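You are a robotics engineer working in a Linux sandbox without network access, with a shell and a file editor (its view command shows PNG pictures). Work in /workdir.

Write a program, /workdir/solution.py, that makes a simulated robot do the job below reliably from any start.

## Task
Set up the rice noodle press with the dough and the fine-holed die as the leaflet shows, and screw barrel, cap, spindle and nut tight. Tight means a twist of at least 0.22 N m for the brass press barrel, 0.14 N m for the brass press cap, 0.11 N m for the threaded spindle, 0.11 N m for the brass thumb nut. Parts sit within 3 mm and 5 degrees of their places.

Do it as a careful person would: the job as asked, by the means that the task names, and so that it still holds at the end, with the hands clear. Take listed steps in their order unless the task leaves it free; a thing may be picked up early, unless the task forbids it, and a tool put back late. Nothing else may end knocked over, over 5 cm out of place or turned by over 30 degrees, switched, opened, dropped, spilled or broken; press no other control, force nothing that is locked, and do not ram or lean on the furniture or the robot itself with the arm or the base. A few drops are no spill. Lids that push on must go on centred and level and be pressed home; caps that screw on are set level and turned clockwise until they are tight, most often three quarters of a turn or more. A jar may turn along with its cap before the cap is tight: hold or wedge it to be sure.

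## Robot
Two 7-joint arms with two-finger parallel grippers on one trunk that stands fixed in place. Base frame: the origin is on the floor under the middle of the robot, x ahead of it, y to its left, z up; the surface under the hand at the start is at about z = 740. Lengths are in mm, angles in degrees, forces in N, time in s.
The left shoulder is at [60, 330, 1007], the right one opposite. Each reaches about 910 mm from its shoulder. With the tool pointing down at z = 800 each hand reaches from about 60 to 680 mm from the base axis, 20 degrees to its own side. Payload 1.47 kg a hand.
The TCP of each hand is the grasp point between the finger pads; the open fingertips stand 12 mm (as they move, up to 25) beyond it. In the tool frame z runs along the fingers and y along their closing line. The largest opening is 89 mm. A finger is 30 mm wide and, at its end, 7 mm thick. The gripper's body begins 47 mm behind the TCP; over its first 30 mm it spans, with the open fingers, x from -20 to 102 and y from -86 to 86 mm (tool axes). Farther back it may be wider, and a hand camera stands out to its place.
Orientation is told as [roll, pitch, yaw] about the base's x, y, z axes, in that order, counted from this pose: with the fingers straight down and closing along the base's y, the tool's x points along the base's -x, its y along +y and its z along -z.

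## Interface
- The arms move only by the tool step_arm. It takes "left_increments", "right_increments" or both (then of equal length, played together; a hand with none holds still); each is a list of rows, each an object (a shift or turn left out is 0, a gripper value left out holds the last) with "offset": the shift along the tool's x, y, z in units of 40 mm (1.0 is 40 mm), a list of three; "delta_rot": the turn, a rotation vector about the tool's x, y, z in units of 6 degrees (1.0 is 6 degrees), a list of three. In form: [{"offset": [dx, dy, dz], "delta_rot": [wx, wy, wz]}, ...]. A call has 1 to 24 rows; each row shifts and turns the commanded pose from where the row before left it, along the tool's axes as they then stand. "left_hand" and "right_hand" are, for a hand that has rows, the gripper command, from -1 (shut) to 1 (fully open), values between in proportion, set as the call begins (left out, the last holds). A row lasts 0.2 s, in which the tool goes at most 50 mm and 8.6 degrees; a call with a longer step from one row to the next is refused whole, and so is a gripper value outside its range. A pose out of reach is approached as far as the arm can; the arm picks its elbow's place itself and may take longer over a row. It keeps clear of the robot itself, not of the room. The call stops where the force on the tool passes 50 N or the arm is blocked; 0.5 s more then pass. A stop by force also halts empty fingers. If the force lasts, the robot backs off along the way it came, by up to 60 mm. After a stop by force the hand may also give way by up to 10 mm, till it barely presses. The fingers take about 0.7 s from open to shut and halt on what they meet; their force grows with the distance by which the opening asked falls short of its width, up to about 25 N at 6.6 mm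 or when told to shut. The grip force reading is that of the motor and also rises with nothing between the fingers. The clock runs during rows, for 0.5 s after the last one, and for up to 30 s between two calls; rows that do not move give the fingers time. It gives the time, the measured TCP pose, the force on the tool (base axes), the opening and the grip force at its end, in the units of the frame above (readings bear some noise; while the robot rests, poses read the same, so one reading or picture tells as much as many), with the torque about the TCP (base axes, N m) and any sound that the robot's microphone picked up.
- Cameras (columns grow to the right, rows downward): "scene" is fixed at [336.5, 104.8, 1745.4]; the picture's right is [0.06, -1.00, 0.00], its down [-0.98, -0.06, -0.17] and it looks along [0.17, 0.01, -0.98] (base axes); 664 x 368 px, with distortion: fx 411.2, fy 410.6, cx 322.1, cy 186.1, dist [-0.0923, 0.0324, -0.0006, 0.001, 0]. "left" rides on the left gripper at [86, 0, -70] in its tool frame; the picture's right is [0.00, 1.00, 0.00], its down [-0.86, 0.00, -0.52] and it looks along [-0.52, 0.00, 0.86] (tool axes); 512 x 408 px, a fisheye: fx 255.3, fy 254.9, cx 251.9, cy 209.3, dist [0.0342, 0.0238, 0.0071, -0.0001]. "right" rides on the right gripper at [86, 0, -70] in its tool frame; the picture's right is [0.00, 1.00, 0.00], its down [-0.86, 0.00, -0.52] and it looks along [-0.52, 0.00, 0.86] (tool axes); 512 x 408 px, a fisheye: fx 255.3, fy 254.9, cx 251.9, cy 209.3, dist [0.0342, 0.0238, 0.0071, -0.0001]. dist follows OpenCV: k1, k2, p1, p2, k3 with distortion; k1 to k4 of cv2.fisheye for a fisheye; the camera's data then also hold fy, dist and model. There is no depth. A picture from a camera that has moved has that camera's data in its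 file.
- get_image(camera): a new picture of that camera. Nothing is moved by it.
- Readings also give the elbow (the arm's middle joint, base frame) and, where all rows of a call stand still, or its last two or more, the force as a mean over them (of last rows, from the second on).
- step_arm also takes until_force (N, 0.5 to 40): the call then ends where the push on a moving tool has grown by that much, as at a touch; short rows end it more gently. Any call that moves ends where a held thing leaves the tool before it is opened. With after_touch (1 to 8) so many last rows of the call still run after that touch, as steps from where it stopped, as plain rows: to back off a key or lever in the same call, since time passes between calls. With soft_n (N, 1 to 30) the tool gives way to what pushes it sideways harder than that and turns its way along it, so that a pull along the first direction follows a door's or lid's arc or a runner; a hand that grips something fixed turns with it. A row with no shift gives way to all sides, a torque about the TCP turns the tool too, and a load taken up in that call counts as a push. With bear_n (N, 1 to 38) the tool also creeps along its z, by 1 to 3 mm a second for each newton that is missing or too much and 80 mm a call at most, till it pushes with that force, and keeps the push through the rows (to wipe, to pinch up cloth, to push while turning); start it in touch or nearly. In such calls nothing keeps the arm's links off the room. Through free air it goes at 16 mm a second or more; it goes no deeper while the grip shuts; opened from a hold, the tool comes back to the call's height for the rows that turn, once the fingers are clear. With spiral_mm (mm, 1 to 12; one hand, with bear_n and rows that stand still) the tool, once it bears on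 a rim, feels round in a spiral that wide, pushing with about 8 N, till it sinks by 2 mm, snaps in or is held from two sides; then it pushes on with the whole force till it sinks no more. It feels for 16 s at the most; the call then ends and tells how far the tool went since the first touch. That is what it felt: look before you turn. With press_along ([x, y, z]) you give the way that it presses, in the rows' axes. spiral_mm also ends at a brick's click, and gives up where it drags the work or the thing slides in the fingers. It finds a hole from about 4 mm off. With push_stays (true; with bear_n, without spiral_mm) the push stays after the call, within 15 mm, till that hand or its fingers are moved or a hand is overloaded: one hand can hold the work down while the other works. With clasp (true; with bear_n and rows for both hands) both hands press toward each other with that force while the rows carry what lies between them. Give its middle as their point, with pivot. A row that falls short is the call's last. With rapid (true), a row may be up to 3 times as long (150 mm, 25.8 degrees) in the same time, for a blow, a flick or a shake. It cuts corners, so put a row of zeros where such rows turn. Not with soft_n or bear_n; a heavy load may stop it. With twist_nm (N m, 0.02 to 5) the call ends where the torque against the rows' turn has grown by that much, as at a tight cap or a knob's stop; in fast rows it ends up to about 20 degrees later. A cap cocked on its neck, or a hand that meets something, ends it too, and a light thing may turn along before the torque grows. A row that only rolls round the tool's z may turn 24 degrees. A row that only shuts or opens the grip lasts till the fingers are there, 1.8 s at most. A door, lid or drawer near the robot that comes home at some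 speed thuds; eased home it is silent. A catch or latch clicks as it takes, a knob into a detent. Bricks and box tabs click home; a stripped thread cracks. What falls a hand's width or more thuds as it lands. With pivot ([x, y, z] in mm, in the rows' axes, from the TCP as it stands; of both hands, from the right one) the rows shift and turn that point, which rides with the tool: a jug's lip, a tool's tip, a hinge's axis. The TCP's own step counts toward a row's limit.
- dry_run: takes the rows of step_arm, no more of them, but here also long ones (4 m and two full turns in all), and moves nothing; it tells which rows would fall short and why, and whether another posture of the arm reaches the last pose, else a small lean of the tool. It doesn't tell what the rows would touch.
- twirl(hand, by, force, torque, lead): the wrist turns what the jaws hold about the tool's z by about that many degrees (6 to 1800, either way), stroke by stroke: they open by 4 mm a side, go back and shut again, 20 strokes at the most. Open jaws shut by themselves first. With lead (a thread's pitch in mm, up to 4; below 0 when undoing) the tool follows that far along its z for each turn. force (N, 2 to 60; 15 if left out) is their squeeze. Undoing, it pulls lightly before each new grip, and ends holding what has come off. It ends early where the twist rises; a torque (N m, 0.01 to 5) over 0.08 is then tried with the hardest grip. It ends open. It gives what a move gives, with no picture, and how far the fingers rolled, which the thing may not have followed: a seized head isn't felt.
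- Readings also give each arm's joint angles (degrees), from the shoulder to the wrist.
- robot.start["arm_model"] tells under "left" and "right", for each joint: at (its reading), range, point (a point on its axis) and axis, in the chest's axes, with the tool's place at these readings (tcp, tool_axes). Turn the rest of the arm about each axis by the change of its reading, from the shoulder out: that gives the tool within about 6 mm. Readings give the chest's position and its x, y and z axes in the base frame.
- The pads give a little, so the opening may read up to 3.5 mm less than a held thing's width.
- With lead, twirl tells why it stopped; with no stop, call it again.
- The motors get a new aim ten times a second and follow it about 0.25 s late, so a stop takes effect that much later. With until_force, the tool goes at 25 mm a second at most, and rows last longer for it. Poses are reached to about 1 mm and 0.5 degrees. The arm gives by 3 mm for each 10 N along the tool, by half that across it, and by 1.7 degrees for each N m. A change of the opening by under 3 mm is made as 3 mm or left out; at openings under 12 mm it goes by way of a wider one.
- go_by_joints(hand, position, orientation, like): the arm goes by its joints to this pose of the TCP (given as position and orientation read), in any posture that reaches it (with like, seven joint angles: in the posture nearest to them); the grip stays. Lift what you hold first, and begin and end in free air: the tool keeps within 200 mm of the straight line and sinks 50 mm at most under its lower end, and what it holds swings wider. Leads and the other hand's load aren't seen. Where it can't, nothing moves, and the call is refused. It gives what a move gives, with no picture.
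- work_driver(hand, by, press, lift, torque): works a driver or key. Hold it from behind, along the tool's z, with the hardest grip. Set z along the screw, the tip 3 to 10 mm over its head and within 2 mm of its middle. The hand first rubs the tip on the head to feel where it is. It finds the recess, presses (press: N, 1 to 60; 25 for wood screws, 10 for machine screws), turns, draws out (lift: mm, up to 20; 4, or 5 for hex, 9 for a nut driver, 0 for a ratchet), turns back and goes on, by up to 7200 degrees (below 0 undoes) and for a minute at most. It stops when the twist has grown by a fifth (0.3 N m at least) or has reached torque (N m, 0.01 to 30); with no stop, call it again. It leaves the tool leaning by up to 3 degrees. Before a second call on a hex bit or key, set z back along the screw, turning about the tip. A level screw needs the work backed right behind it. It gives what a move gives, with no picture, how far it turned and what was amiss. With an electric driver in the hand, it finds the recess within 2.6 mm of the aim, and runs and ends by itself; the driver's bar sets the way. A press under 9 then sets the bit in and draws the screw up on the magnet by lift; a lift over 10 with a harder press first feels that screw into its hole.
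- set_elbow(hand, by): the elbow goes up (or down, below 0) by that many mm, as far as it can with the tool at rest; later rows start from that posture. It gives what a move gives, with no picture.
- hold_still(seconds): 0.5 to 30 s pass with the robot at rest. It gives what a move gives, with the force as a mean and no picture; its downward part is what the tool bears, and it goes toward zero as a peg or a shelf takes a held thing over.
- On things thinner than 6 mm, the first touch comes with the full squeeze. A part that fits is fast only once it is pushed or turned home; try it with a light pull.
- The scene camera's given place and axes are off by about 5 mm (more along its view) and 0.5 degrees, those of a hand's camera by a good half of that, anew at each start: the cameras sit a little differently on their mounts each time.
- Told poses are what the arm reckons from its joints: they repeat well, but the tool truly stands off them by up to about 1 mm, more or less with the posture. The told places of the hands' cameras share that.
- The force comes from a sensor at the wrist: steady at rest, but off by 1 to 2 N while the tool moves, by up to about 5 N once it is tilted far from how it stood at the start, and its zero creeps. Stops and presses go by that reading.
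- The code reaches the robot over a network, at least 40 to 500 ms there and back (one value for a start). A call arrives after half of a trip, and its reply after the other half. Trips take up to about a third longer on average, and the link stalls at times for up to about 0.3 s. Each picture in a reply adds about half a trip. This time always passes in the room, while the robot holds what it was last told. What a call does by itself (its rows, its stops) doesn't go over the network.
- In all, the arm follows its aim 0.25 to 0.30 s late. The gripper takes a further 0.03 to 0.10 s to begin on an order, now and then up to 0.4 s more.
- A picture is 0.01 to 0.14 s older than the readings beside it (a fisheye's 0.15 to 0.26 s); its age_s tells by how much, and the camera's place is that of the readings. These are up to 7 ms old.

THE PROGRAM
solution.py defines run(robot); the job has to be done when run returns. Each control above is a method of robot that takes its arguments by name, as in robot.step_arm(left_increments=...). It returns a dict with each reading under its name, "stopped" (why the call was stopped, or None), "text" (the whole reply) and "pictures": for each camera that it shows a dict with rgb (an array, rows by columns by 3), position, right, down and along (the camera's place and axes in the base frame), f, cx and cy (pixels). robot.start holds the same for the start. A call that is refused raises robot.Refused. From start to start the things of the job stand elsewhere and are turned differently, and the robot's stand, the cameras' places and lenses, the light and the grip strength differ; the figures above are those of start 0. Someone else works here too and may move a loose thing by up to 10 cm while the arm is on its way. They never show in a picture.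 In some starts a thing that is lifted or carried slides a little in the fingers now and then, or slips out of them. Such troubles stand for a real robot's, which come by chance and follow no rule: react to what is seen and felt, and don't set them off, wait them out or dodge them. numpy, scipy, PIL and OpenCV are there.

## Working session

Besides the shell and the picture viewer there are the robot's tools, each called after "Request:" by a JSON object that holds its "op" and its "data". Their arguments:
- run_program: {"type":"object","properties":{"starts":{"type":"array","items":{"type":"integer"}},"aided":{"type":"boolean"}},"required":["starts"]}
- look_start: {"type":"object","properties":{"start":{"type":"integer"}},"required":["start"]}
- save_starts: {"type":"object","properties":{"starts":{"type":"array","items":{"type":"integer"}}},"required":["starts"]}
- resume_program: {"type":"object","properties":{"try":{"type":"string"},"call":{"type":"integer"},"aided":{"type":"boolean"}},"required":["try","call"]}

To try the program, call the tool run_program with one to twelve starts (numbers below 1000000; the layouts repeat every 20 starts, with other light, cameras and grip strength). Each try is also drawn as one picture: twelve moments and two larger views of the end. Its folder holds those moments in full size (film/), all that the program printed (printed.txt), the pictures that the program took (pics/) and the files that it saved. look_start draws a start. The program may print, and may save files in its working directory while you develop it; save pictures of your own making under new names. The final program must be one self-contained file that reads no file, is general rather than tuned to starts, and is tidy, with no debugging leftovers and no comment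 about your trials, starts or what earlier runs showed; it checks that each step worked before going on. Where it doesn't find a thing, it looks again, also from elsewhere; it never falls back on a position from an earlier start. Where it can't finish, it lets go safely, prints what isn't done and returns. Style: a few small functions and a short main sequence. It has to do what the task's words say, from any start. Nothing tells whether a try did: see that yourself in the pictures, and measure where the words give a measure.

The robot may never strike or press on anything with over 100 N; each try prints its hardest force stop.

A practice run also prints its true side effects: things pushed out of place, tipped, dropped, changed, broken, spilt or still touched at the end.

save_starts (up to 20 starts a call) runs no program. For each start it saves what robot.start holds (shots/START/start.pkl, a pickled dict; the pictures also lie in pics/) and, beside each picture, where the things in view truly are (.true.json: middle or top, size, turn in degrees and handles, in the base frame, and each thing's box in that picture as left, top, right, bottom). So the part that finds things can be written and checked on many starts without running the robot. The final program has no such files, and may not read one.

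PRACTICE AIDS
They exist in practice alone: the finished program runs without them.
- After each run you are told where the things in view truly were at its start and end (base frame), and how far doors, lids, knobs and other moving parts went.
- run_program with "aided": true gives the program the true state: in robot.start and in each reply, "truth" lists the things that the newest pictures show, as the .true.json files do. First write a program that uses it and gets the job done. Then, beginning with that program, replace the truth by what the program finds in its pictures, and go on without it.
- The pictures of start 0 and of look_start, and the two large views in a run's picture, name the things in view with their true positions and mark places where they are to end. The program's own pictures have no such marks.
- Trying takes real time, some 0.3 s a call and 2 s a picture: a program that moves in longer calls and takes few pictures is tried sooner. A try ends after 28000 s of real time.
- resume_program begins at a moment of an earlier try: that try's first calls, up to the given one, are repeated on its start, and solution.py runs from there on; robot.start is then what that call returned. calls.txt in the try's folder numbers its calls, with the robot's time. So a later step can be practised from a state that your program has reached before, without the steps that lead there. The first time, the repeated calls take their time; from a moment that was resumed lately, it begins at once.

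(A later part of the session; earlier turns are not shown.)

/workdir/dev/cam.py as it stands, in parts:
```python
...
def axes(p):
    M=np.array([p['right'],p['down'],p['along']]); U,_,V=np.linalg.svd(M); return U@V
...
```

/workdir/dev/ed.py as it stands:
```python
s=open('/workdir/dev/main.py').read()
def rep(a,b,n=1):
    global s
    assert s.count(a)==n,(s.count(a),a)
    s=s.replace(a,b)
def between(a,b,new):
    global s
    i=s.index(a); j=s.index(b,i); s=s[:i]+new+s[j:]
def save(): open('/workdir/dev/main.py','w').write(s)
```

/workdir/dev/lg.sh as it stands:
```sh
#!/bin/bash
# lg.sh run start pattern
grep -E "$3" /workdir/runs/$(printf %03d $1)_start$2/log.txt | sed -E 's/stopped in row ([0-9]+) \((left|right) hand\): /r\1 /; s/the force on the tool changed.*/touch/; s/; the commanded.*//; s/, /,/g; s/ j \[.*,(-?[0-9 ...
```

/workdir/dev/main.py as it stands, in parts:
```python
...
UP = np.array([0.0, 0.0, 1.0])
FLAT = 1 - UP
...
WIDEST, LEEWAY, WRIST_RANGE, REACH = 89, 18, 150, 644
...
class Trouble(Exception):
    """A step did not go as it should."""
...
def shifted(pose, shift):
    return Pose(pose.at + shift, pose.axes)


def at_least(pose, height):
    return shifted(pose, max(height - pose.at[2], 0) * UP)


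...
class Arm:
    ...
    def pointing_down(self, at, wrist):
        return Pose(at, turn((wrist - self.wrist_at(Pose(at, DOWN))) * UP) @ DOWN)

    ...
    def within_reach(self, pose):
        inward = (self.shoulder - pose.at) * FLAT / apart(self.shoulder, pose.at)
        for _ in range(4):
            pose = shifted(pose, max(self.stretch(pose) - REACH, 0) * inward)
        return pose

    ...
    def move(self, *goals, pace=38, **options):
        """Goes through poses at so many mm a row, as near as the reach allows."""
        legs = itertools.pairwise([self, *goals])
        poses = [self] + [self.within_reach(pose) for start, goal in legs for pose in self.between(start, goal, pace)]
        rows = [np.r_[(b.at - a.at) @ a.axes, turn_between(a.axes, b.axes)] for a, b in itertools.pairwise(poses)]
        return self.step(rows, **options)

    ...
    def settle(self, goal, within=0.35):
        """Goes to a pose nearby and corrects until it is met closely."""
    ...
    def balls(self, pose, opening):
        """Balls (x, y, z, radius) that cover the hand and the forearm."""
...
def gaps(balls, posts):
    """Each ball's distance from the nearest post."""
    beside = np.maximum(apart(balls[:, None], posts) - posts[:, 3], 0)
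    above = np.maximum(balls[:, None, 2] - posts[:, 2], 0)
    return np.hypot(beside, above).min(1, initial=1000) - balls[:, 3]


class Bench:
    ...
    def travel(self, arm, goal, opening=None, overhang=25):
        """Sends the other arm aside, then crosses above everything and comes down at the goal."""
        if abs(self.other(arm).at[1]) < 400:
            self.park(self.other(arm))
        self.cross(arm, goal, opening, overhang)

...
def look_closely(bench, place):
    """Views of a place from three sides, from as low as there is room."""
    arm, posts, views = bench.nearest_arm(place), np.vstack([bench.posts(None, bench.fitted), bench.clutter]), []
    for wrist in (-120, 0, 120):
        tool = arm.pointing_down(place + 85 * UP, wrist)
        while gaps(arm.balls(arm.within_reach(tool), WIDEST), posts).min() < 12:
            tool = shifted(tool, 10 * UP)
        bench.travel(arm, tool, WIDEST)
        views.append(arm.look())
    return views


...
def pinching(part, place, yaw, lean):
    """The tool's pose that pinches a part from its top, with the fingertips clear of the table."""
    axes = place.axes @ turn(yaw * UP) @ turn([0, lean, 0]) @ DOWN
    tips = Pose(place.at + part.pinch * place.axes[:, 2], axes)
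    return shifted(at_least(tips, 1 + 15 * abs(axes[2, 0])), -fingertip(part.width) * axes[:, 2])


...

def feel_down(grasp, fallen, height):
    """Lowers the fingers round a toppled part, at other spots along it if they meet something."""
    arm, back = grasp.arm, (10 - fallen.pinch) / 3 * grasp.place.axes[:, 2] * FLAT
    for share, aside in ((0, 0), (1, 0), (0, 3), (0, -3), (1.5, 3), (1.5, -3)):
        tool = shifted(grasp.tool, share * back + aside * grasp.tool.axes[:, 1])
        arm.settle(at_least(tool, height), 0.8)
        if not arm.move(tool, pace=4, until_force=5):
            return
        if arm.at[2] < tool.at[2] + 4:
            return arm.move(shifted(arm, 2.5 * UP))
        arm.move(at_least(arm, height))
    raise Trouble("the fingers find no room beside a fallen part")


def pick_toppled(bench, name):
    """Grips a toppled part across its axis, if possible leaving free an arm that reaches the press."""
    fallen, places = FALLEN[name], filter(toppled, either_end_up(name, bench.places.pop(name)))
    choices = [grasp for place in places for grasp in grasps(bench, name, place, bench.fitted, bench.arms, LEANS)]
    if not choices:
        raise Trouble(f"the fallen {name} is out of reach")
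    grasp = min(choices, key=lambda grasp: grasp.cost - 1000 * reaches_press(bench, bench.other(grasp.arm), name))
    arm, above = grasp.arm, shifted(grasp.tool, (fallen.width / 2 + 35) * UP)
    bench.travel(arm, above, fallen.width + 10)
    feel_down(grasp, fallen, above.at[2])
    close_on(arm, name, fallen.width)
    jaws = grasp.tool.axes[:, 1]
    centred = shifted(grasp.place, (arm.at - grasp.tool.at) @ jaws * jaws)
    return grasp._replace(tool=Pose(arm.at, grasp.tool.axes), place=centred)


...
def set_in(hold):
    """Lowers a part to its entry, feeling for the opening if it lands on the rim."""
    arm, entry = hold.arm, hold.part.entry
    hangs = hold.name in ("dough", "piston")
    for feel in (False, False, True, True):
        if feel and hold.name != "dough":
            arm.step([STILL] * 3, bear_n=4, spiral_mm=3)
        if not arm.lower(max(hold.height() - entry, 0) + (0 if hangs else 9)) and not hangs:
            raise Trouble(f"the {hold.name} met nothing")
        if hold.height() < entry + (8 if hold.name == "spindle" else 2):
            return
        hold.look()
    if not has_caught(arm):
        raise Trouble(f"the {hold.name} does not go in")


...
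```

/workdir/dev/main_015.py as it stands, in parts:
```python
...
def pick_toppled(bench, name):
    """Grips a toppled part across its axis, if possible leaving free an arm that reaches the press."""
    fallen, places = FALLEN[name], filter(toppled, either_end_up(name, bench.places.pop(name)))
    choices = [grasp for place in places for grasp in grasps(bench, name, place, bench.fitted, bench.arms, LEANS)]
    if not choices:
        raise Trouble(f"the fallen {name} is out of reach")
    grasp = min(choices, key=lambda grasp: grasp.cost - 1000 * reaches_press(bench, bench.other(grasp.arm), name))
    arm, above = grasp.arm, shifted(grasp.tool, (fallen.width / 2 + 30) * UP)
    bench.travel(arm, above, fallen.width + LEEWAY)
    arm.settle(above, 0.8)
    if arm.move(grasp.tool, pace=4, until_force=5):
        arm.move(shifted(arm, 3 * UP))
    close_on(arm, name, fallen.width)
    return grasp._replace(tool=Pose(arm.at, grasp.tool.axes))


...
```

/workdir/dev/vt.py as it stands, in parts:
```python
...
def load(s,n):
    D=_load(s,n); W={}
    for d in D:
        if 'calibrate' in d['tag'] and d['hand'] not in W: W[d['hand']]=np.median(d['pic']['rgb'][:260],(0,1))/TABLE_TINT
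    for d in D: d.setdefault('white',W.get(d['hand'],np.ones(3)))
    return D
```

```bash
cd /workdir; dev/lg.sh 24 44 'feel_down>move.*touch|feel_down>move.*stopped' 170 | head -7;  dev/lg.sh 24 44 'LOOK.*look_closely' 170 | tail -1; for s in 41 43; do dev/lg.sh 24 $s 'spindle.*feel_down>move.*stopped|LOOK.*spindle.*look_closely' 175 | awk -v a=$( [ $s = 41 ] && echo 470 || echo 560 ) '$1>a' | head -9; done; dev/lg.sh 24 43 'LOOK' 200 | awk '{for(i=1;i<=NF;i++) if($i=="ring") k=$(i+1) $(i+2) $(i+3); if(k!=p) print $1,$4,k; p=k}'
```

```text
228 431.9 barrel:pick>pick_toppled>feel_down>move r [590.7,92.2,799.0] [-0.2,-23.9,-62.6] F [-0.9,-0.1,1.3] T [-0.02,0.04,0.02] w 62.1 0.5 j7 -82 !! r13 touch
231 437.8 barrel:pick>pick_toppled>feel_down>move r [584.6,104.6,799.1] [-0.4,-24.1,-62.4] F [0.4,-0.3,1.0] T [0.07,0.01,0.03] w 61.6 0.1 j7 -80 !! r13 touch
234 443.4 barrel:pick>pick_toppled>feel_down>move r [593.2,93.7,799.1] [-0.3,-24.1,-62.5] F [-0.2,0.0,1.1] T [-0.05,0.09,-0.01] w 62.1 0.5 j7 -82 !! r13 touch
237 449.2 barrel:pick>pick_toppled>feel_down>move r [587.5,91.1,797.5] [0.1,-23.9,-62.6] F [-0.9,-0.3,0.8] T [-0.06,0.08,-0.01] w 62.1 1.1 j7 -83 !! r13 touch
240 455.3 barrel:pick>pick_toppled>feel_down>move r [584.5,113.0,794.3] [0.0,-23.9,-62.1] F [1.2,1.4,0.5] T [-0.01,0.01,-0.03] w 61.3 0.0 j7 -80 !! r14 touch
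244 462.2 barrel:pick>pick_toppled>feel_down>move r [578.3,108.4,799.2] [-0.2,-24.0,-62.6] F [-0.5,-0.7,1.3] T [0.05,0.03,0.03] w 61.6 0.3 j7 -81 !! r13 touch
295 594.7 barrel:pick>pick_toppled>feel_down>move l [591.0,93.2,799.4] [-0.2,-24.1,-62.2] F [-0.7,-0.3,0.8] T [0.09,-0.04,0.06] w 62.1 0.1 j7 114 !! r12 touch
429 LOOK 83 barrel:pick>find_part>spot_fallen>look_closely ring [506.5 39. ] -90.0 known [505.8 38.1 0. ] TRUE [602.0,78.0,766.0] bottom -9.0 tilt 90 yaw -156.0 rel [ -0.
472 LOOK 82 spindle:pick>find_part>spot_fallen>look_closely ring [525.5 15. ] -90.0 known [527. 15.9 0. ] TRUE [388.0,-5.0,753.0] bottom -3.0 tilt 92 yaw -49.0 rel [ -1.5 -3.7
480 858.0 spindle:pick>pick_toppled>feel_down>move l [375.2,-15.0,773.4] [0.2,0.2,46.7] F [0.3,-0.3,1.7] T [0.09,0.11,0.02] w 21.6 0.9 j7 -84 !! r11 touch
483 862.8 spindle:pick>pick_toppled>feel_down>move l [367.6,-23.9,773.6] [-0.2,-0.1,46.8] F [0.9,-0.3,1.3] T [0.04,0.16,0.02] w 21.6 0.1 j7 -81 !! r11 touch
488 869.7 spindle:pick>pick_toppled>feel_down>move l [373.3,-13.4,773.6] [-0.1,-0.1,46.8] F [0.6,0.0,1.6] T [0.05,0.14,0.02] w 21.6 0.3 j7 -83 !! r11 touch
491 874.6 spindle:pick>pick_toppled>feel_down>move l [377.9,-17.7,773.5] [0.3,0.2,46.8] F [0.5,-0.5,0.8] T [0.06,0.09,0.02] w 21.6 0.2 j7 -83 !! r11 touch
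495 880.4 spindle:pick>pick_toppled>feel_down>move l [361.5,-26.6,773.6] [0.3,0.2,46.9] F [0.9,-0.4,1.4] T [0.08,0.16,0.02] w 21.6 0.1 j7 -80 !! r11 touch
498 885.0 spindle:pick>pick_toppled>feel_down>move l [364.9,-29.9,773.8] [-0.1,-0.1,46.9] F [0.3,-0.1,0.6] T [0.01,0.07,0.01] w 21.6 0.0 j7 -79 !! r11 touch
531 LOOK 91 spindle:pick>find_part>spot_fallen>look_closely ring [525.5 15. ] -90.0 known [526.6 16.2 0. ] TRUE [387.0,-3.0,753.0] bottom -4.0 tilt 92 yaw -52.0 rel [130.6 6.1
534 LOOK 92 spindle:pick>find_part>spot_fallen>look_closely ring [525.5 15. ] -90.0 known [526.6 16.2 0. ] TRUE [387.0,-3.0,753.0] bottom -4.0 tilt 92 yaw -52.0 rel [-77.9 107
563 LOOK 104 spindle:pick>find_part>spot_fallen>look_closely ring [548.5 26.8] -87.0 known [548. 26.7 0. ] TRUE [333.0,-85.0,753.0] bottom -4.0 tilt 92 yaw -64.0 rel [ -2.5 -0
568 LOOK 105 spindle:pick>find_part>spot_fallen>look_closely ring [548.5 26.8] -87.0 known [548. 26.7 0. ] TRUE [333.0,-85.0,753.0] bottom -4.0 tilt 92 yaw -64.0 rel [ 2.6 -1.
573 1019.7 spindle:pick>pick_toppled>feel_down>move r [348.3,-78.2,773.1] [0.3,-0.1,-152.6] F [0.8,0.1,0.4] T [-0.01,0.12,0.0] w 22.3 0.1 j7 -35 !! r11 touch
576 1024.6 spindle:pick>pick_toppled>feel_down>move r [358.4,-72.5,773.1] [0.3,-0.2,-152.5] F [0.3,-0.7,0.3] T [0.05,0.09,-0.01] w 22.3 0.1 j7 -34 !! r11 touch
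580 1030.8 spindle:pick>pick_toppled>feel_down>move r [348.2,-80.6,772.9] [0.3,0.0,-152.6] F [0.4,0.2,0.8] T [0.01,0.12,0.01] w 22.3 0.1 j7 -35 !! r11 touch
584 1036.9 spindle:pick>pick_toppled>feel_down>move r [345.7,-74.6,772.9] [0.2,0.0,-152.5] F [-0.1,0.0,0.7] T [0.0,0.07,0.0] w 22.3 0.1 j7 -34 !! r11 touch
588 1043.0 spindle:pick>pick_toppled>feel_down>move r [363.7,-72.4,773.0] [0.1,-0.1,-152.5] F [0.5,-0.1,0.5] T [0.0,0.12,0.0] w 22.3 0.2 j7 -34 !! r11 touch
591 1048.0 spindle:pick>pick_toppled>feel_down>move r [361.8,-67.1,772.9] [-0.3,0.0,-152.6] F [0.2,0.1,0.6] T [-0.01,0.11,0.0] w 22.3 0.1 j7 -34 !! r11 touch
626 LOOK 114 spindle:pick>find_part>spot_fallen>look_closely ring [548.5 26.8] -87.0 known [548.5 26.9 0. ] TRUE [334.0,-85.0,752.0] bottom -4.0 tilt 92 yaw -64.0 rel [ -2.1 0
2 :survey [533.536.5]-83.0
149 :find_press>fresh_views>look_round [548.526.8]-87.0
723 spindle:is_seated [547.526.8]-87.0
```

```bash
cd /workdir; cat > tmp/e4.py <<'E'
import sys; sys.path.insert(0,'/workdir/dev')
from ed import *
rep('at_least(tips, 1 + 15 * abs(axes[2, 0]))','at_least(tips, 20 * abs(axes[2, 0]) - 0.3)')
between('def feel_down(','def pick_toppled','''def feel_down(bench, grasp, fallen):
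    """Lowers the fingers round a toppled part; where they meet something, they ease it aside."""
    arm, jaws = grasp.arm, grasp.tool.axes[:, 1]
    back, away = (10 - fallen.pinch) / 3 * grasp.place.axes[:, 2], np.sign((arm.at - bench.press) @ jaws) * jaws
    for shift in (0 * away, 4 * away, -4 * away, 20 * away, back, -20 * away):
        tool = shifted(grasp.tool, shift * FLAT)
        arm.move(at_least(tool, arm.at[2]), pace=2, until_force=4)
        if not arm.move(tool, pace=4, until_force=5):
            return
        arm.move(shifted(arm, 2.5 * UP))
        if arm.at[2] < tool.at[2] + 10:
            return
    raise Trouble("the fingers find no room beside a fallen part")


''')
rep('''    feel_down(grasp, fallen, above.at[2])
''','''    arm.settle(above, 0.8)
    feel_down(bench, grasp, fallen)
''')
rep('''        tool = arm.pointing_down(place + 85 * UP, wrist)
        while gaps(arm.balls(arm.within_reach(tool), WIDEST), posts).min() < 12:
            tool = shifted(tool, 10 * UP)
        bench.travel(arm, tool, WIDEST)
''','''        shifts = itertools.product(range(85, 500, 10), (0, -35, 35), (0, -35, 35))
        tools = (arm.within_reach(arm.pointing_down(place + [x, y, z], wrist)) for z, x, y in shifts)
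        bench.travel(arm, next(tool for tool in tools if gaps(arm.balls(tool, WIDEST), posts).min() > 12), WIDEST)
''')
save()
E
python tmp/e4.py; dev/lg.sh 24 40 'crank' 200 | awk '$1>520 && $1<600' | grep -E 'LOOK|set_in|close_on|lower' | grep -v look_round | cut -c1-210; dev/lg.sh 24 40 'LOOK.*(make_handy|crank)' 200 | head -3
```

```text
539 LOOK 93 crank:pick>pick_upright>hover ring [620.5 88.8] -87.0 known [620.6 88. 0. ] TRUE [490.0,27.0,765.0] bottom 0.0 tilt 0 yaw -97.0 rel [-33.4 -0.1 16.8]
543 LOOK 94 crank:pick>pick_upright ring [620.5 88.8] -87.0 known [620.6 88. 0. ] TRUE [490.0,27.0,765.0] bottom 0.0 tilt 0 yaw -97.0 rel [-24.3 -0.4 -5.7]
547 1029.5 crank:pick>pick_upright>close_on>grip r [493.6,51.5,770.0] [-0.3,23.7,-96.8] F [-0.2,0.8,0.4] T [-0.12,0.0,0.0] w 24.1 25.5 j7 -63
552 1050.0 crank:bring_to_press>move_to_free_spot>put_down>lower>move r [380.9,-40.4,770.1] [-0.4,23.8,-96.9] F [-0.6,0.3,0.6] T [-0.06,-0.05,-0.01] w 24.1 25.6 j7 -99 !! r13 touch
573 LOOK 99 crank:pick>pick_upright>hover ring [620.5 88.8] -87.0 known [619.7 87.5 0. ] TRUE [378.0,-64.0,765.0] bottom 0.0 tilt 0 yaw -97.0 rel [33.3 -0. 26.1]
578 LOOK 100 crank:pick>pick_upright ring [620.5 88.8] -87.0 known [619.7 87.5 0. ] TRUE [378.0,-64.0,765.0] bottom 0.0 tilt 0 yaw -97.0 rel [34. -0.9 0.6]
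580 1110.1 crank:pick>pick_upright>close_on>grip l [381.9,-29.8,766.6] [0.0,0.1,82.4] F [-0.3,-0.5,-0.1] T [0.06,-0.02,0.01] w 24.1 26.0 j7 -33
584 LOOK 101 crank:bring_to_press>line_up>line_up>look ring [620.5 88.8] -87.0 known [619.7 87.5 0. ] TRUE [665.0,131.0,1054.0] bottom 288.0 tilt 0 yaw 90.0 rel [34.8 0.4 1.3]
592 1132.3 crank:bring_to_press>set_in>lower>move l [620.4,87.7,1011.3] [0.1,-0.1,-76.3] F [1.7,-2.6,0.5] T [0.0,-0.05,0.02] w 24.1 26.0 j7 130
598 1156.7 crank:bring_to_press>put_down>lower>move l [382.6,-30.1,766.8] [0.0,0.1,82.5] F [0.1,-0.2,0.2] T [0.01,0.02,0.02] w 24.1 25.7 j7 -34 !! r13 touch
61 LOOK 18 piston:make_handy>pick>pick_upright>hover ring [620.5 88.8] -87.0 known [621.2 88.1 0. ] TRUE [672.0,-47.0,755.0] bottom 0.0 tilt 0 yaw -137.0 rel [ 0.8 -1.2 54.1]
65 LOOK 19 piston:make_handy>pick>pick_upright ring [620.5 88.8] -87.0 known [621.2 88.1 0. ] TRUE [672.0,-47.0,755.0] bottom 0.0 tilt 0 yaw -137.0 rel [-0.6 -0.8 27. ]
539 LOOK 93 crank:pick>pick_upright>hover ring [620.5 88.8] -87.0 known [620.6 88. 0. ] TRUE [490.0,27.0,765.0] bottom 0.0 tilt 0 yaw -97.0 rel [-33.4 -0.1 16.8]
```

```bash
cd /workdir; cat > tmp/s1.py <<'E'
import sys; sys.path.insert(0,'/workdir/dev')
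from vt import *
D=load(int(sys.argv[2]),sys.argv[1]); last={}
for d in D:
    for n,t in d['truth'].items():
        if any(k in n for k in sys.argv[3:]):
            c=np.r_[t['centre'],t['tilt']]
            if n not in last or abs(c-last[n]).max()>3: print(d['n'],d['tag'][-50:],n,c); last[n]=c
E
python tmp/s1.py 024 45 saucer piston dough | head -30; dev/lg.sh 24 45 'hover>travel>move.*stopped'
```

```text
2 :survey rice dough roll [468.  84. 771.   0.]
2 :survey steel piston [ 626. -217.  755.    0.]
2 :survey small steel saucer [468.  84. 745.   0.]
158 :find_press>fresh_views>look_round rice dough roll [330.  55. 775. 180.]
158 :find_press>fresh_views>look_round small steel saucer [521. 178. 759. 159.]
228 dough:bring_to_press>line_up>line_up>look rice dough roll [567. -62. 967. 180.]
236 dough:is_seated rice dough roll [566. -62. 850. 180.]
256 :find_press>fresh_views>look_round steel piston [ 692. -197.  766.   60.]
747 :find_press>fresh_views>look_round steel piston [ 694. -200.  766.   55.]
762 piston:pick>pick_upright>hover steel piston [ 697. -200.  755.    0.]
778 piston:bring_to_press>line_up>line_up>look steel piston [566. -63. 954.   0.]
786 piston:is_seated steel piston [566. -64. 893.   0.]
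741 1551.9 piston:pick>pick_upright>hover>travel>move r [726.2,-135.6,861.1] [-0.3,0.2,-90.0] F [-0.6,-1.5,0.0] T [0.23,-0.09,0.0] w 38.0 0.1 j7 -82 !! r9 touch
```

```bash
cd /workdir; cat > tmp/e5.py <<'E'
import sys; sys.path.insert(0,'/workdir/dev')
from ed import *
rep('(0 if hangs else 9)','(0 if hangs else 12)')
save()
E
python tmp/e5.py; awk 'length>120' dev/main.py; python -m pyflakes dev/main.py 2>&1 | head; python -c "import sys; sys.path.insert(0,'dev'); import main"; cp dev/main.py solution.py
```

```text
python3.13: No module named pyflakes
```

Request:
{"op": "run_program", "data": {"starts": [100,101,102,103,104,105,106,107,108,109]}}

```text
start 100: the program ran to its end; ended at 781 s after 491 calls; force stops 0; side effects: none; picture: runs/026_start100/film.png
truly, at the start (base frame, mm): three-legged press stand middle [625.0, 89.0, 787.0], turned -87.0 degrees; fine-holed die middle [380.0, 205.0, 763.0], turned 85.0 degrees; rice dough roll middle [480.0, 137.0, 771.0], turned 93.0 degrees; steel piston middle [672.0, -47.0, 755.0], turned -137.0 degrees; press crank middle [490.0, 27.0, 765.0], turned -97.0 degrees; brass press barrel middle [625.0, 240.0, 785.0], turned 24.0 degrees; brass press cap middle [562.0, -47.0, 757.0], turned -11.0 degrees; threaded spindle middle [366.0, 44.0, 796.0], turned 85.0 degrees; brass thumb nut middle [449.0, -106.0, 747.0], turned 103.0 degrees; tiffin spoon middle [392.0, 368.0, 811.0], turned -90.0 degrees; tiffin fork middle [456.0, 368.0, 811.0], turned -90.0 degrees; wide-holed die middle [373.0, 123.0, 763.0], turned 85.0 degrees; star die middle [387.0, 287.0, 763.0], turned 85.0 degrees; wooden die board middle [377.0, 169.0, 758.0], turned -95.0 degrees; small steel saucer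 middle [480.0, 137.0, 745.0], turned 93.0 degrees; wooden cutlery block middle [424.0, 370.0, 758.0], turned -90.0 degrees
truly, at the end (base frame, mm): three-legged press stand middle [625.0, 88.0, 787.0], turned -87.0 degrees; press crank middle [653.0, 98.0, 1009.0], turned 16.0 degrees; brass press barrel middle [620.0, 88.0, 868.0], turned 122.0 degrees; brass press cap middle [620.0, 88.0, 918.0], turned -172.0 degrees; threaded spindle middle [620.0, 88.0, 957.0], turned -71.0 degrees; brass thumb nut middle [620.0, 88.0, 1002.0], turned -86.0 degrees; tiffin spoon middle [392.0, 368.0, 811.0], turned -90.0 degrees; tiffin fork middle [456.0, 368.0, 811.0], turned -90.0 degrees; folded blue t-shirt middle [439.0, -337.0, 771.0], turned -89.0 degrees; wooden cutlery block middle [424.0, 370.0, 758.0], turned -90.0 degrees; teal cup lid middle [399.0, 472.0, 746.0], turned 90.0 degrees; sauce cup middle [484.0, 472.0, 755.0], turned 90.0 degrees; teal cup lid middle [399.0, 558.0, 746.0], turned 90.0 degrees; folded blue t-shirt middle [449.0, -333.0, 750.0], turned -91.0 degrees; stew cup middle [484.0, 558.0, 755.0], turned 90.0 degrees; star die middle [387.0, 287.0, 763.0], turned 85.0 degrees

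start 101: the program ran to its end; ended at 774 s after 440 calls; force stops 0; side effects: none; picture: runs/026_start101/film.png
truly, at the start (base frame, mm): three-legged press stand middle [530.0, 16.0, 787.0], turned -90.0 degrees; fine-holed die middle [327.0, 115.0, 763.0], turned 95.0 degrees; rice dough roll middle [474.0, 167.0, 771.0], turned 112.0 degrees; steel piston middle [665.0, -63.0, 755.0], turned 158.0 degrees; press crank middle [447.0, -124.0, 765.0], turned 89.0 degrees; brass press barrel middle [609.0, 198.0, 785.0], turned 23.0 degrees; brass press cap middle [544.0, -125.0, 757.0], turned 15.0 degrees; threaded spindle middle [340.0, -45.0, 796.0], turned 95.0 degrees; brass thumb nut middle [683.0, 96.0, 747.0], turned 32.0 degrees; wide-holed die middle [334.0, 33.0, 763.0], turned 95.0 degrees; folded blue t-shirt middle [389.0, -387.0, 771.0], turned -89.0 degrees; folded blue t-shirt middle [399.0, -382.0, 750.0], turned -91.0 degrees; tiffin spoon middle [342.0, 318.0, 811.0], turned -90.0 degrees; tiffin fork middle [406.0, 318.0, 811.0], turned -90.0 degrees; star die middle [320.0, 197.0, 763.0], turned 95.0 degrees; wooden die board middle [330.0, 79.0, 758.0], turned -85.0 degrees
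truly, at the end (base frame, mm): three-legged press stand middle [530.0, 16.0, 787.0], turned -90.0 degrees; press crank middle [502.0, 40.0, 1009.0], turned 134.0 degrees; brass press barrel middle [526.0, 16.0, 868.0], turned 134.0 degrees; brass press cap middle [526.0, 16.0, 918.0], turned 138.0 degrees; threaded spindle middle [526.0, 16.0, 957.0], turned -133.0 degrees; brass thumb nut middle [526.0, 16.0, 1002.0], turned -84.0 degrees; tiffin fork middle [406.0, 318.0, 811.0], turned -90.0 degrees; tiffin spoon middle [342.0, 318.0, 811.0], turned -90.0 degrees; folded blue t-shirt middle [389.0, -387.0, 771.0], turned -89.0 degrees; sauce cup middle [434.0, 422.0, 755.0], turned 90.0 degrees; stew cup middle [434.0, 508.0, 755.0], turned 90.0 degrees; folded blue t-shirt middle [399.0, -382.0, 750.0], turned -91.0 degrees; teal cup lid middle [349.0, 422.0, 746.0], turned 90.0 degrees; teal cup lid middle [349.0, 508.0, 746.0], turned 90.0 degrees; wooden cutlery block middle [374.0, 320.0, 758.0], turned -90.0 degrees; tiffin carrier frame middle [529.0, 625.0, 838.0], turned -90.0 degrees

start 102: the program ran to its end; ended at 792 s after 414 calls; force stops 0; side effects: none; picture: runs/026_start102/film.png
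truly, at the start (base frame, mm): three-legged press stand middle [588.0, 23.0, 787.0], turned -88.0 degrees; fine-holed die middle [365.0, 61.0, 763.0], turned 86.0 degrees; rice dough roll middle [473.0, 177.0, 771.0], turned 110.0 degrees; steel piston middle [641.0, -130.0, 755.0], turned -38.0 degrees; press crank middle [442.0, -81.0, 765.0], turned -102.0 degrees; brass press barrel middle [602.0, 190.0, 785.0], turned -166.0 degrees; brass press cap middle [528.0, -134.0, 757.0], turned 74.0 degrees; threaded spindle middle [355.0, -100.0, 796.0], turned 86.0 degrees; brass thumb nut middle [284.0, -53.0, 747.0], turned -103.0 degrees; tiffin fork middle [406.0, 318.0, 811.0], turned -90.0 degrees; tiffin spoon middle [342.0, 318.0, 811.0], turned -90.0 degrees; star die middle [370.0, 142.0, 763.0], turned 86.0 degrees; small steel saucer middle [473.0, 177.0, 745.0], turned 110.0 degrees; folded blue t-shirt middle [389.0, -387.0, 771.0], turned -89.0 degrees; wooden cutlery block middle [374.0, 320.0, 758.0], turned -90.0 degrees; folded blue t-shirt middle [399.0, -382.0, 750.0], turned -91.0 degrees
truly, at the end (base frame, mm): three-legged press stand middle [588.0, 23.0, 787.0], turned -88.0 degrees; fine-holed die middle [584.0, 24.0, 821.0], turned 53.0 degrees; rice dough roll middle [584.0, 24.0, 850.0], turned 98.0 degrees; steel piston middle [584.0, 24.0, 893.0], turned -48.0 degrees; press crank middle [576.0, -10.0, 1009.0], turned -103.0 degrees; brass press barrel middle [583.0, 23.0, 868.0], turned -25.0 degrees; brass press cap middle [583.0, 23.0, 918.0], turned -47.0 degrees; threaded spindle middle [583.0, 23.0, 957.0], turned 170.0 degrees; brass thumb nut middle [583.0, 23.0, 1002.0], turned 43.0 degrees; tiffin fork middle [406.0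, 318.0, 811.0], turned -90.0 degrees; tiffin spoon middle [342.0, 318.0, 811.0], turned -90.0 degrees; folded blue t-shirt middle [389.0, -387.0, 771.0], turned -89.0 degrees; sauce cup middle [434.0, 422.0, 755.0], turned 90.0 degrees; stew cup middle [434.0, 508.0, 755.0], turned 90.0 degrees; folded blue t-shirt middle [399.0, -382.0, 750.0], turned -91.0 degrees; teal cup lid middle [349.0, 422.0, 746.0], turned 90.0 degrees

start 103: the program ran to its end; ended at 1145 s after 566 calls; force stops 0; side effects: none; picture: runs/026_start103/film.png
truly, at the start (base frame, mm): three-legged press stand middle [538.0, 37.0, 787.0], turned -83.0 degrees; fine-holed die middle [386.0, 72.0, 763.0], turned 92.0 degrees; rice dough roll middle [560.0, 191.0, 771.0], turned 93.0 degrees; steel piston middle [634.0, -101.0, 755.0], turned -119.0 degrees; press crank middle [399.0, -196.0, 765.0], turned 129.0 degrees; brass press barrel middle [668.0, 189.0, 785.0], turned -149.0 degrees; brass press cap middle [531.0, -105.0, 757.0], turned 152.0 degrees; threaded spindle middle [391.0, -89.0, 796.0], turned 92.0 degrees; brass thumb nut middle [470.0, 209.0, 747.0], turned 31.0 degrees; tiffin spoon middle [392.0, 318.0, 811.0], turned -90.0 degrees; tiffin fork middle [456.0, 318.0, 811.0], turned -90.0 degrees; star die middle [384.0, 154.0, 763.0], turned 92.0 degrees; wooden cutlery block middle [424.0, 320.0, 758.0], turned -90.0 degrees; small steel saucer middle [560.0, 191.0, 745.0], turned 93.0 degrees; wooden die board middle [387.0, 36.0, 758.0], turned -88.0 degrees; tiffin carrier lid middle [574.0, 310.0, 754.0], turned 90.0 degrees
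truly, at the end (base frame, mm): three-legged press stand middle [537.0, 37.0, 787.0], turned -84.0 degrees; press crank middle [521.0, 4.0, 1009.0], turned -111.0 degrees; brass press barrel middle [533.0, 36.0, 868.0], turned -83.0 degrees; brass press cap middle [533.0, 36.0, 918.0], turned 54.0 degrees; threaded spindle middle [533.0, 36.0, 957.0], turned -108.0 degrees; brass thumb nut middle [533.0, 36.0, 1002.0], turned 158.0 degrees; tiffin spoon middle [393.0, 317.0, 811.0], turned -88.0 degrees; tiffin fork middle [457.0, 319.0, 811.0], turned -88.0 degrees; folded blue t-shirt middle [439.0, -387.0, 771.0], turned -89.0 degrees; teal cup lid middle [399.0, 422.0, 746.0], turned 90.0 degrees; sauce cup middle [484.0, 422.0, 755.0], turned 90.0 degrees; teal cup lid middle [399.0, 508.0, 746.0], turned 90.0 degrees; stew cup middle [484.0, 508.0, 755.0], turned 90.0 degrees; folded blue t-shirt middle [449.0, -383.0, 750.0], turned -91.0 degrees; wooden cutlery block middle [424.0, 321.0, 758.0], turned -88.0 degrees; carrier handle middle [444.0, 625.0, 764.0], turned -90.0 degrees

start 104: the program ran to its end; ended at 676 s after 437 calls; force stops 0; side effects: none; picture: runs/026_start104/film.png
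truly, at the start (base frame, mm): three-legged press stand middle [511.0, 39.0, 787.0], turned -90.0 degrees; fine-holed die middle [332.0, 62.0, 763.0], turned 98.0 degrees; rice dough roll middle [444.0, 175.0, 771.0], turned 91.0 degrees; steel piston middle [623.0, -154.0, 755.0], turned 93.0 degrees; press crank middle [413.0, -164.0, 765.0], turned -4.0 degrees; brass press barrel middle [632.0, 245.0, 785.0], turned -108.0 degrees; brass press cap middle [537.0, -98.0, 757.0], turned 52.0 degrees; threaded spindle middle [354.0, -97.0, 796.0], turned 98.0 degrees; brass thumb nut middle [582.0, 159.0, 747.0], turned -95.0 degrees; tiffin spoon middle [342.0, 318.0, 811.0], turned -90.0 degrees; tiffin fork middle [406.0, 318.0, 811.0], turned -90.0 degrees; star die middle [321.0, 144.0, 763.0], turned 98.0 degrees; small steel saucer middle [444.0, 175.0, 745.0], turned 91.0 degrees; wooden cutlery block middle [374.0, 320.0, 758.0], turned -90.0 degrees; wide-holed die middle [343.0, -19.0, 763.0], turned 98.0 degrees; wooden die board middle [337.0, 27.0, 758.0], turned -82.0 degrees
truly, at the end (base frame, mm): three-legged press stand middle [511.0, 39.0, 787.0], turned -90.0 degrees; press crank middle [477.0, 23.0, 1009.0], turned -152.0 degrees; brass press barrel middle [507.0, 39.0, 868.0], turned 124.0 degrees; brass press cap middle [507.0, 39.0, 918.0], turned -34.0 degrees; threaded spindle middle [507.0, 39.0, 957.0], turned -149.0 degrees; brass thumb nut middle [507.0, 39.0, 1002.0], turned 63.0 degrees; tiffin fork middle [406.0, 318.0, 811.0], turned -90.0 degrees; tiffin spoon middle [342.0, 318.0, 811.0], turned -90.0 degrees; folded blue t-shirt middle [389.0, -387.0, 771.0], turned -89.0 degrees; sauce cup middle [434.0, 422.0, 755.0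], turned 90.0 degrees; stew cup middle [434.0, 508.0, 755.0], turned 90.0 degrees; folded blue t-shirt middle [399.0, -383.0, 750.0], turned -91.0 degrees; teal cup lid middle [349.0, 422.0, 746.0], turned 90.0 degrees; teal cup lid middle [349.0, 508.0, 746.0], turned 90.0 degrees; wooden cutlery block middle [374.0, 320.0, 758.0], turned -90.0 degrees; tiffin carrier frame middle [529.0, 625.0, 838.0], turned -90.0 degrees

start 105: the program ran to its end; ended at 640 s after 422 calls; force stops 0; side effects: none; picture: runs/026_start105/film.png
truly, at the start (base frame, mm): three-legged press stand middle [570.0, -63.0, 787.0], turned -83.0 degrees; fine-holed die middle [338.0, 17.0, 763.0], turned 94.0 degrees; rice dough roll middle [468.0, 84.0, 771.0], turned 82.0 degrees; steel piston middle [626.0, -217.0, 755.0], turned -112.0 degrees; press crank middle [404.0, -268.0, 765.0], turned 40.0 degrees; brass press barrel middle [596.0, 65.0, 785.0], turned 178.0 degrees; brass press cap middle [543.0, -233.0, 757.0], turned -72.0 degrees; threaded spindle middle [349.0, -144.0, 796.0], turned 94.0 degrees; brass thumb nut middle [446.0, -39.0, 747.0], turned 61.0 degrees; tiffin fork middle [406.0, 218.0, 811.0], turned -90.0 degrees; tiffin spoon middle [342.0, 218.0, 811.0], turned -90.0 degrees; wide-holed die middle [343.0, -65.0, 763.0], turned 94.0 degrees; star die middle [332.0, 99.0, 763.0], turned 94.0 degrees; wooden die board middle [340.0, -19.0, 758.0], turned -86.0 degrees; folded blue t-shirt middle [389.0, -487.0, 771.0], turned -89.0 degrees; wooden cutlery block middle [374.0, 220.0, 758.0], turned -90.0 degrees
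truly, at the end (base frame, mm): three-legged press stand middle [570.0, -63.0, 787.0], turned -83.0 degrees; press crank middle [594.0, -45.0, 1009.0], turned 33.0 degrees; brass press barrel middle [566.0, -64.0, 868.0], turned -29.0 degrees; brass press cap middle [566.0, -64.0, 918.0], turned 44.0 degrees; threaded spindle middle [566.0, -64.0, 957.0], turned -144.0 degrees; brass thumb nut middle [566.0, -64.0, 1002.0], turned 23.0 degrees; folded blue t-shirt middle [389.0, -487.0, 771.0], turned -89.0 degrees; tiffin carrier frame middle [529.0, 525.0, 838.0], turned -90.0 degrees; stew cup middle [434.0, 408.0, 755.0], turned 90.0 degrees; carrier handle middle [394.0, 525.0, 764.0], turned -90.0 degrees; folded blue t-shirt middle [399.0, -482.0, 750.0], turned -91.0 degrees; teal cup lid middle [349.0, 408.0, 746.0], turned 90.0 degrees; tiffin fork middle [406.0, 218.0, 811.0], turned -90.0 degrees; sauce cup middle [434.0, 322.0, 755.0], turned 90.0 degrees; tiffin spoon middle [342.0, 218.0, 811.0], turned -90.0 degrees; teal cup lid middle [349.0, 322.0, 746.0], turned 90.0 degrees

start 106: the program ran to its end; ended at 821 s after 447 calls; force stops 0; side effects: none; picture: runs/026_start106/film.png
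truly, at the start (base frame, mm): three-legged press stand middle [609.0, 28.0, 787.0], turned -85.0 degrees; fine-holed die middle [395.0, 162.0, 763.0], turned 95.0 degrees; rice dough roll middle [509.0, 180.0, 771.0], turned 90.0 degrees; steel piston middle [669.0, -108.0, 755.0], turned -86.0 degrees; press crank middle [426.0, -120.0, 765.0], turned -48.0 degrees; brass press barrel middle [690.0, 193.0, 785.0], turned -86.0 degrees; brass press cap middle [603.0, 189.0, 757.0], turned -14.0 degrees; threaded spindle middle [409.0, 1.0, 796.0], turned 95.0 degrees; brass thumb nut middle [530.0, -142.0, 747.0], turned 169.0 degrees; tiffin spoon middle [392.0, 318.0, 811.0], turned -90.0 degrees; tiffin fork middle [456.0, 318.0, 811.0], turned -90.0 degrees; star die middle [388.0, 243.0, 763.0], turned 95.0 degrees; wooden cutlery block middle [424.0, 320.0, 758.0], turned -90.0 degrees; wooden die board middle [398.0, 126.0, 758.0], turned -85.0 degrees; wide-holed die middle [402.0, 80.0, 763.0], turned 95.0 degrees; small steel saucer middle [509.0, 180.0, 745.0], turned 90.0 degrees
truly, at the end (base frame, mm): three-legged press stand middle [609.0, 28.0, 787.0], turned -85.0 degrees; press crank middle [618.0, 59.0, 1009.0], turned 66.0 degrees; brass press barrel middle [605.0, 28.0, 868.0], turned -25.0 degrees; brass press cap middle [605.0, 28.0, 918.0], turned 150.0 degrees; threaded spindle middle [605.0, 28.0, 957.0], turned -111.0 degrees; brass thumb nut middle [605.0, 28.0, 1002.0], turned 6.0 degrees; tiffin spoon middle [392.0, 318.0, 811.0], turned -90.0 degrees; tiffin fork middle [456.0, 318.0, 811.0], turned -90.0 degrees; folded blue t-shirt middle [439.0, -387.0, 771.0], turned -89.0 degrees; teal cup lid middle [399.0, 422.0,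 746.0], turned 90.0 degrees; sauce cup middle [484.0, 422.0, 755.0], turned 90.0 degrees; teal cup lid middle [399.0, 508.0, 746.0], turned 90.0 degrees; folded blue t-shirt middle [449.0, -383.0, 750.0], turned -91.0 degrees; stew cup middle [484.0, 508.0, 755.0], turned 90.0 degrees; wooden cutlery block middle [424.0, 320.0, 758.0], turned -90.0 degrees; carrier handle middle [444.0, 625.0, 764.0], turned -90.0 degrees

start 107: the program ran to its end; ended at 727 s after 453 calls; force stops 0; side effects: none; picture: runs/026_start107/film.png
truly, at the start (base frame, mm): three-legged press stand middle [573.0, 18.0, 787.0], turned -90.0 degrees; fine-holed die middle [313.0, 21.0, 763.0], turned 91.0 degrees; rice dough roll middle [487.0, 161.0, 771.0], turned 96.0 degrees; steel piston middle [629.0, -142.0, 755.0], turned -164.0 degrees; press crank middle [399.0, -58.0, 765.0], turned -91.0 degrees; brass press barrel middle [625.0, 161.0, 785.0], turned 130.0 degrees; brass press cap middle [503.0, -120.0, 757.0], turned 121.0 degrees; threaded spindle middle [317.0, -140.0, 796.0], turned 91.0 degrees; brass thumb nut middle [375.0, 194.0, 747.0], turned 112.0 degrees; tiffin fork middle [406.0, 318.0, 811.0], turned -90.0 degrees; tiffin spoon middle [342.0, 318.0, 811.0], turned -90.0 degrees; wide-holed die middle [315.0, -61.0, 763.0], turned 91.0 degrees; wooden cutlery block middle [374.0, 320.0, 758.0], turned -90.0 degrees; wooden die board middle [314.0, -15.0, 758.0], turned -89.0 degrees; star die middle [312.0, 103.0, 763.0], turned 91.0 degrees; small steel saucer middle [487.0, 161.0, 745.0], turned 96.0 degrees
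truly, at the end (base frame, mm): three-legged press stand middle [573.0, 18.0, 787.0], turned -90.0 degrees; press crank middle [602.0, 13.0, 1009.0], turned -9.0 degrees; brass press barrel middle [569.0, 18.0, 868.0], turned -84.0 degrees; brass press cap middle [569.0, 18.0, 918.0], turned 20.0 degrees; threaded spindle middle [569.0, 18.0, 957.0], turned 174.0 degrees; brass thumb nut middle [569.0, 18.0, 1002.0], turned -106.0 degrees; tiffin fork middle [406.0, 318.0, 811.0], turned -90.0 degrees; tiffin spoon middle [342.0, 318.0, 811.0], turned -90.0 degrees; folded blue t-shirt middle [389.0, -387.0, 771.0], turned -89.0 degrees; sauce cup middle [434.0, 422.0, 755.0], turned 90.0 degrees; stew cup middle [434.0, 508.0, 755.0], turned 90.0 degrees; teal cup lid middle [349.0, 422.0, 746.0], turned 90.0 degrees; folded blue t-shirt middle [399.0, -382.0, 750.0], turned -91.0 degrees; teal cup lid middle [349.0, 508.0, 746.0], turned 90.0 degrees; wooden cutlery block middle [374.0, 320.0, 758.0], turned -90.0 degrees; tiffin carrier frame middle [529.0, 625.0, 838.0], turned -90.0 degrees

start 108: the program ran to its end; ended at 699 s after 435 calls; force stops 0; side effects: none; picture: runs/026_start108/film.png
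truly, at the start (base frame, mm): three-legged press stand middle [555.0, 30.0, 787.0], turned -86.0 degrees; fine-holed die middle [341.0, 70.0, 763.0], turned 93.0 degrees; rice dough roll middle [447.0, 177.0, 771.0], turned 96.0 degrees; steel piston middle [642.0, -116.0, 755.0], turned -117.0 degrees; press crank middle [451.0, -125.0, 765.0], turned -82.0 degrees; brass press barrel middle [600.0, 165.0, 785.0], turned -118.0 degrees; brass press cap middle [534.0, -117.0, 757.0], turned 105.0 degrees; threaded spindle middle [349.0, -91.0, 796.0], turned 93.0 degrees; brass thumb nut middle [425.0, 80.0, 747.0], turned -168.0 degrees; tiffin fork middle [406.0, 318.0, 811.0], turned -90.0 degrees; tiffin spoon middle [342.0, 318.0, 811.0], turned -90.0 degrees; star die middle [337.0, 152.0, 763.0], turned 93.0 degrees; small steel saucer middle [447.0, 177.0, 745.0], turned 96.0 degrees; wooden cutlery block middle [374.0, 320.0, 758.0], turned -90.0 degrees; tiffin carrier lid middle [524.0, 310.0, 754.0], turned 90.0 degrees; wooden die board middle [343.0, 34.0, 758.0], turned -87.0 degrees
truly, at the end (base frame, mm): three-legged press stand middle [555.0, 30.0, 787.0], turned -86.0 degrees; fine-holed die middle [550.0, 30.0, 821.0], turned 102.0 degrees; rice dough roll middle [550.0, 30.0, 850.0], turned 79.0 degrees; steel piston middle [551.0, 30.0, 893.0], turned -105.0 degrees; press crank middle [580.0, 13.0, 1009.0], turned -30.0 degrees; brass press barrel middle [551.0, 30.0, 868.0], turned -6.0 degrees; brass press cap middle [551.0, 30.0, 918.0], turned -118.0 degrees; threaded spindle middle [551.0, 30.0, 957.0], turned 153.0 degrees; brass thumb nut middle [551.0, 30.0, 1002.0], turned -166.0 degrees; tiffin fork middle [406.0, 318.0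, 811.0], turned -90.0 degrees; tiffin spoon middle [342.0, 318.0, 811.0], turned -90.0 degrees; folded blue t-shirt middle [389.0, -387.0, 771.0], turned -89.0 degrees; sauce cup middle [434.0, 422.0, 755.0], turned 90.0 degrees; stew cup middle [434.0, 508.0, 755.0], turned 90.0 degrees; folded blue t-shirt middle [399.0, -383.0, 750.0], turned -91.0 degrees; teal cup lid middle [349.0, 422.0, 746.0], turned 90.0 degrees

start 109: the program ran to its end; ended at 1075 s after 654 calls; force stops 0; side effects: none; picture: runs/026_start109/film.png
truly, at the start (base frame, mm): three-legged press stand middle [548.0, 30.0, 787.0], turned 76.0 degrees; fine-holed die middle [327.0, 48.0, 763.0], turned 95.0 degrees; rice dough roll middle [468.0, 190.0, 771.0], turned 94.0 degrees; steel piston middle [570.0, -130.0, 755.0], turned -103.0 degrees; press crank middle [409.0, -14.0, 765.0], turned 99.0 degrees; brass press barrel middle [636.0, 239.0, 785.0], turned -96.0 degrees; brass press cap middle [478.0, -122.0, 757.0], turned -37.0 degrees; threaded spindle middle [341.0, -113.0, 796.0], turned 95.0 degrees; brass thumb nut middle [345.0, 244.0, 747.0], turned -18.0 degrees; tiffin fork middle [406.0, 318.0, 811.0], turned -90.0 degrees; tiffin spoon middle [342.0, 318.0, 811.0], turned -90.0 degrees; star die middle [319.0, 129.0, 763.0], turned 95.0 degrees; small steel saucer middle [468.0, 190.0, 745.0], turned 94.0 degrees; wooden cutlery block middle [374.0, 320.0, 758.0], turned -90.0 degrees; wide-holed die middle [334.0, -34.0, 763.0], turned 95.0 degrees; tiffin carrier lid middle [524.0, 310.0, 754.0], turned 90.0 degrees
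truly, at the end (base frame, mm): three-legged press stand middle [547.0, 29.0, 787.0], turned 75.0 degrees; press crank middle [535.0, -2.0, 1009.0], turned -120.0 degrees; brass press barrel middle [551.0, 28.0, 868.0], turned -19.0 degrees; brass press cap middle [551.0, 28.0, 918.0], turned 48.0 degrees; threaded spindle middle [551.0, 28.0, 957.0], turned 63.0 degrees; brass thumb nut middle [551.0, 28.0, 1002.0], turned 139.0 degrees; tiffin fork middle [406.0, 318.0, 811.0], turned -90.0 degrees; tiffin spoon middle [342.0, 318.0, 811.0], turned -90.0 degrees; folded blue t-shirt middle [389.0, -387.0, 771.0], turned -89.0 degrees; sauce cup middle [434.0, 422.0, 755.0], turned 90.0 degrees; stew cup middle [434.0, 508.0, 755.0], turned 90.0 degrees; folded blue t-shirt middle [399.0, -382.0, 750.0], turned -91.0 degrees; teal cup lid middle [349.0, 422.0, 746.0], turned 90.0 degrees; teal cup lid middle [349.0, 508.0, 746.0], turned 90.0 degrees; wooden cutlery block middle [374.0, 320.0, 758.0], turned -90.0 degrees; tiffin carrier frame middle [529.0, 625.0, 838.0], turned -90.0 degrees
```

```bash
cd /workdir; cp dev/main.py dev/main_026.py; ls runs/026_start103 runs/026_start103/film; for s in 100 101 102 103 104 105 106 107 108 109; do echo $s $(ls runs/026_start$s/pics/*.png | wc -l) "$(cat runs/026_start$s/printed.txt)"; done; head -5 runs/026_start103/calls.txt; ls runs/026_start103/pics | head -8
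```

```text
runs/026_start103:
calls.txt
film
film.png
pics
printed.txt
solution.py

runs/026_start103/film:
00_0s.png
01_40s.png
02_84s.png
03_128s.png
04_181s.png
05_252s.png
06_391s.png
07_540s.png
08_705s.png
09_850s.png
10_997s.png
11_1145s.png
100 62 
101 54 
102 53 
103 79 
104 53 
105 53 
106 53 
107 53 
108 53 
109 89 
1 0.9 s step_arm
2 1.3 s get_image
3 2.7 s step_arm
4 3.1 s get_image
5 6.4 s step_arm
000_left.json
000_left.png
000_right.json
000_right.png
000_scene.json
000_scene.png
002_left.json
002_left.png
```

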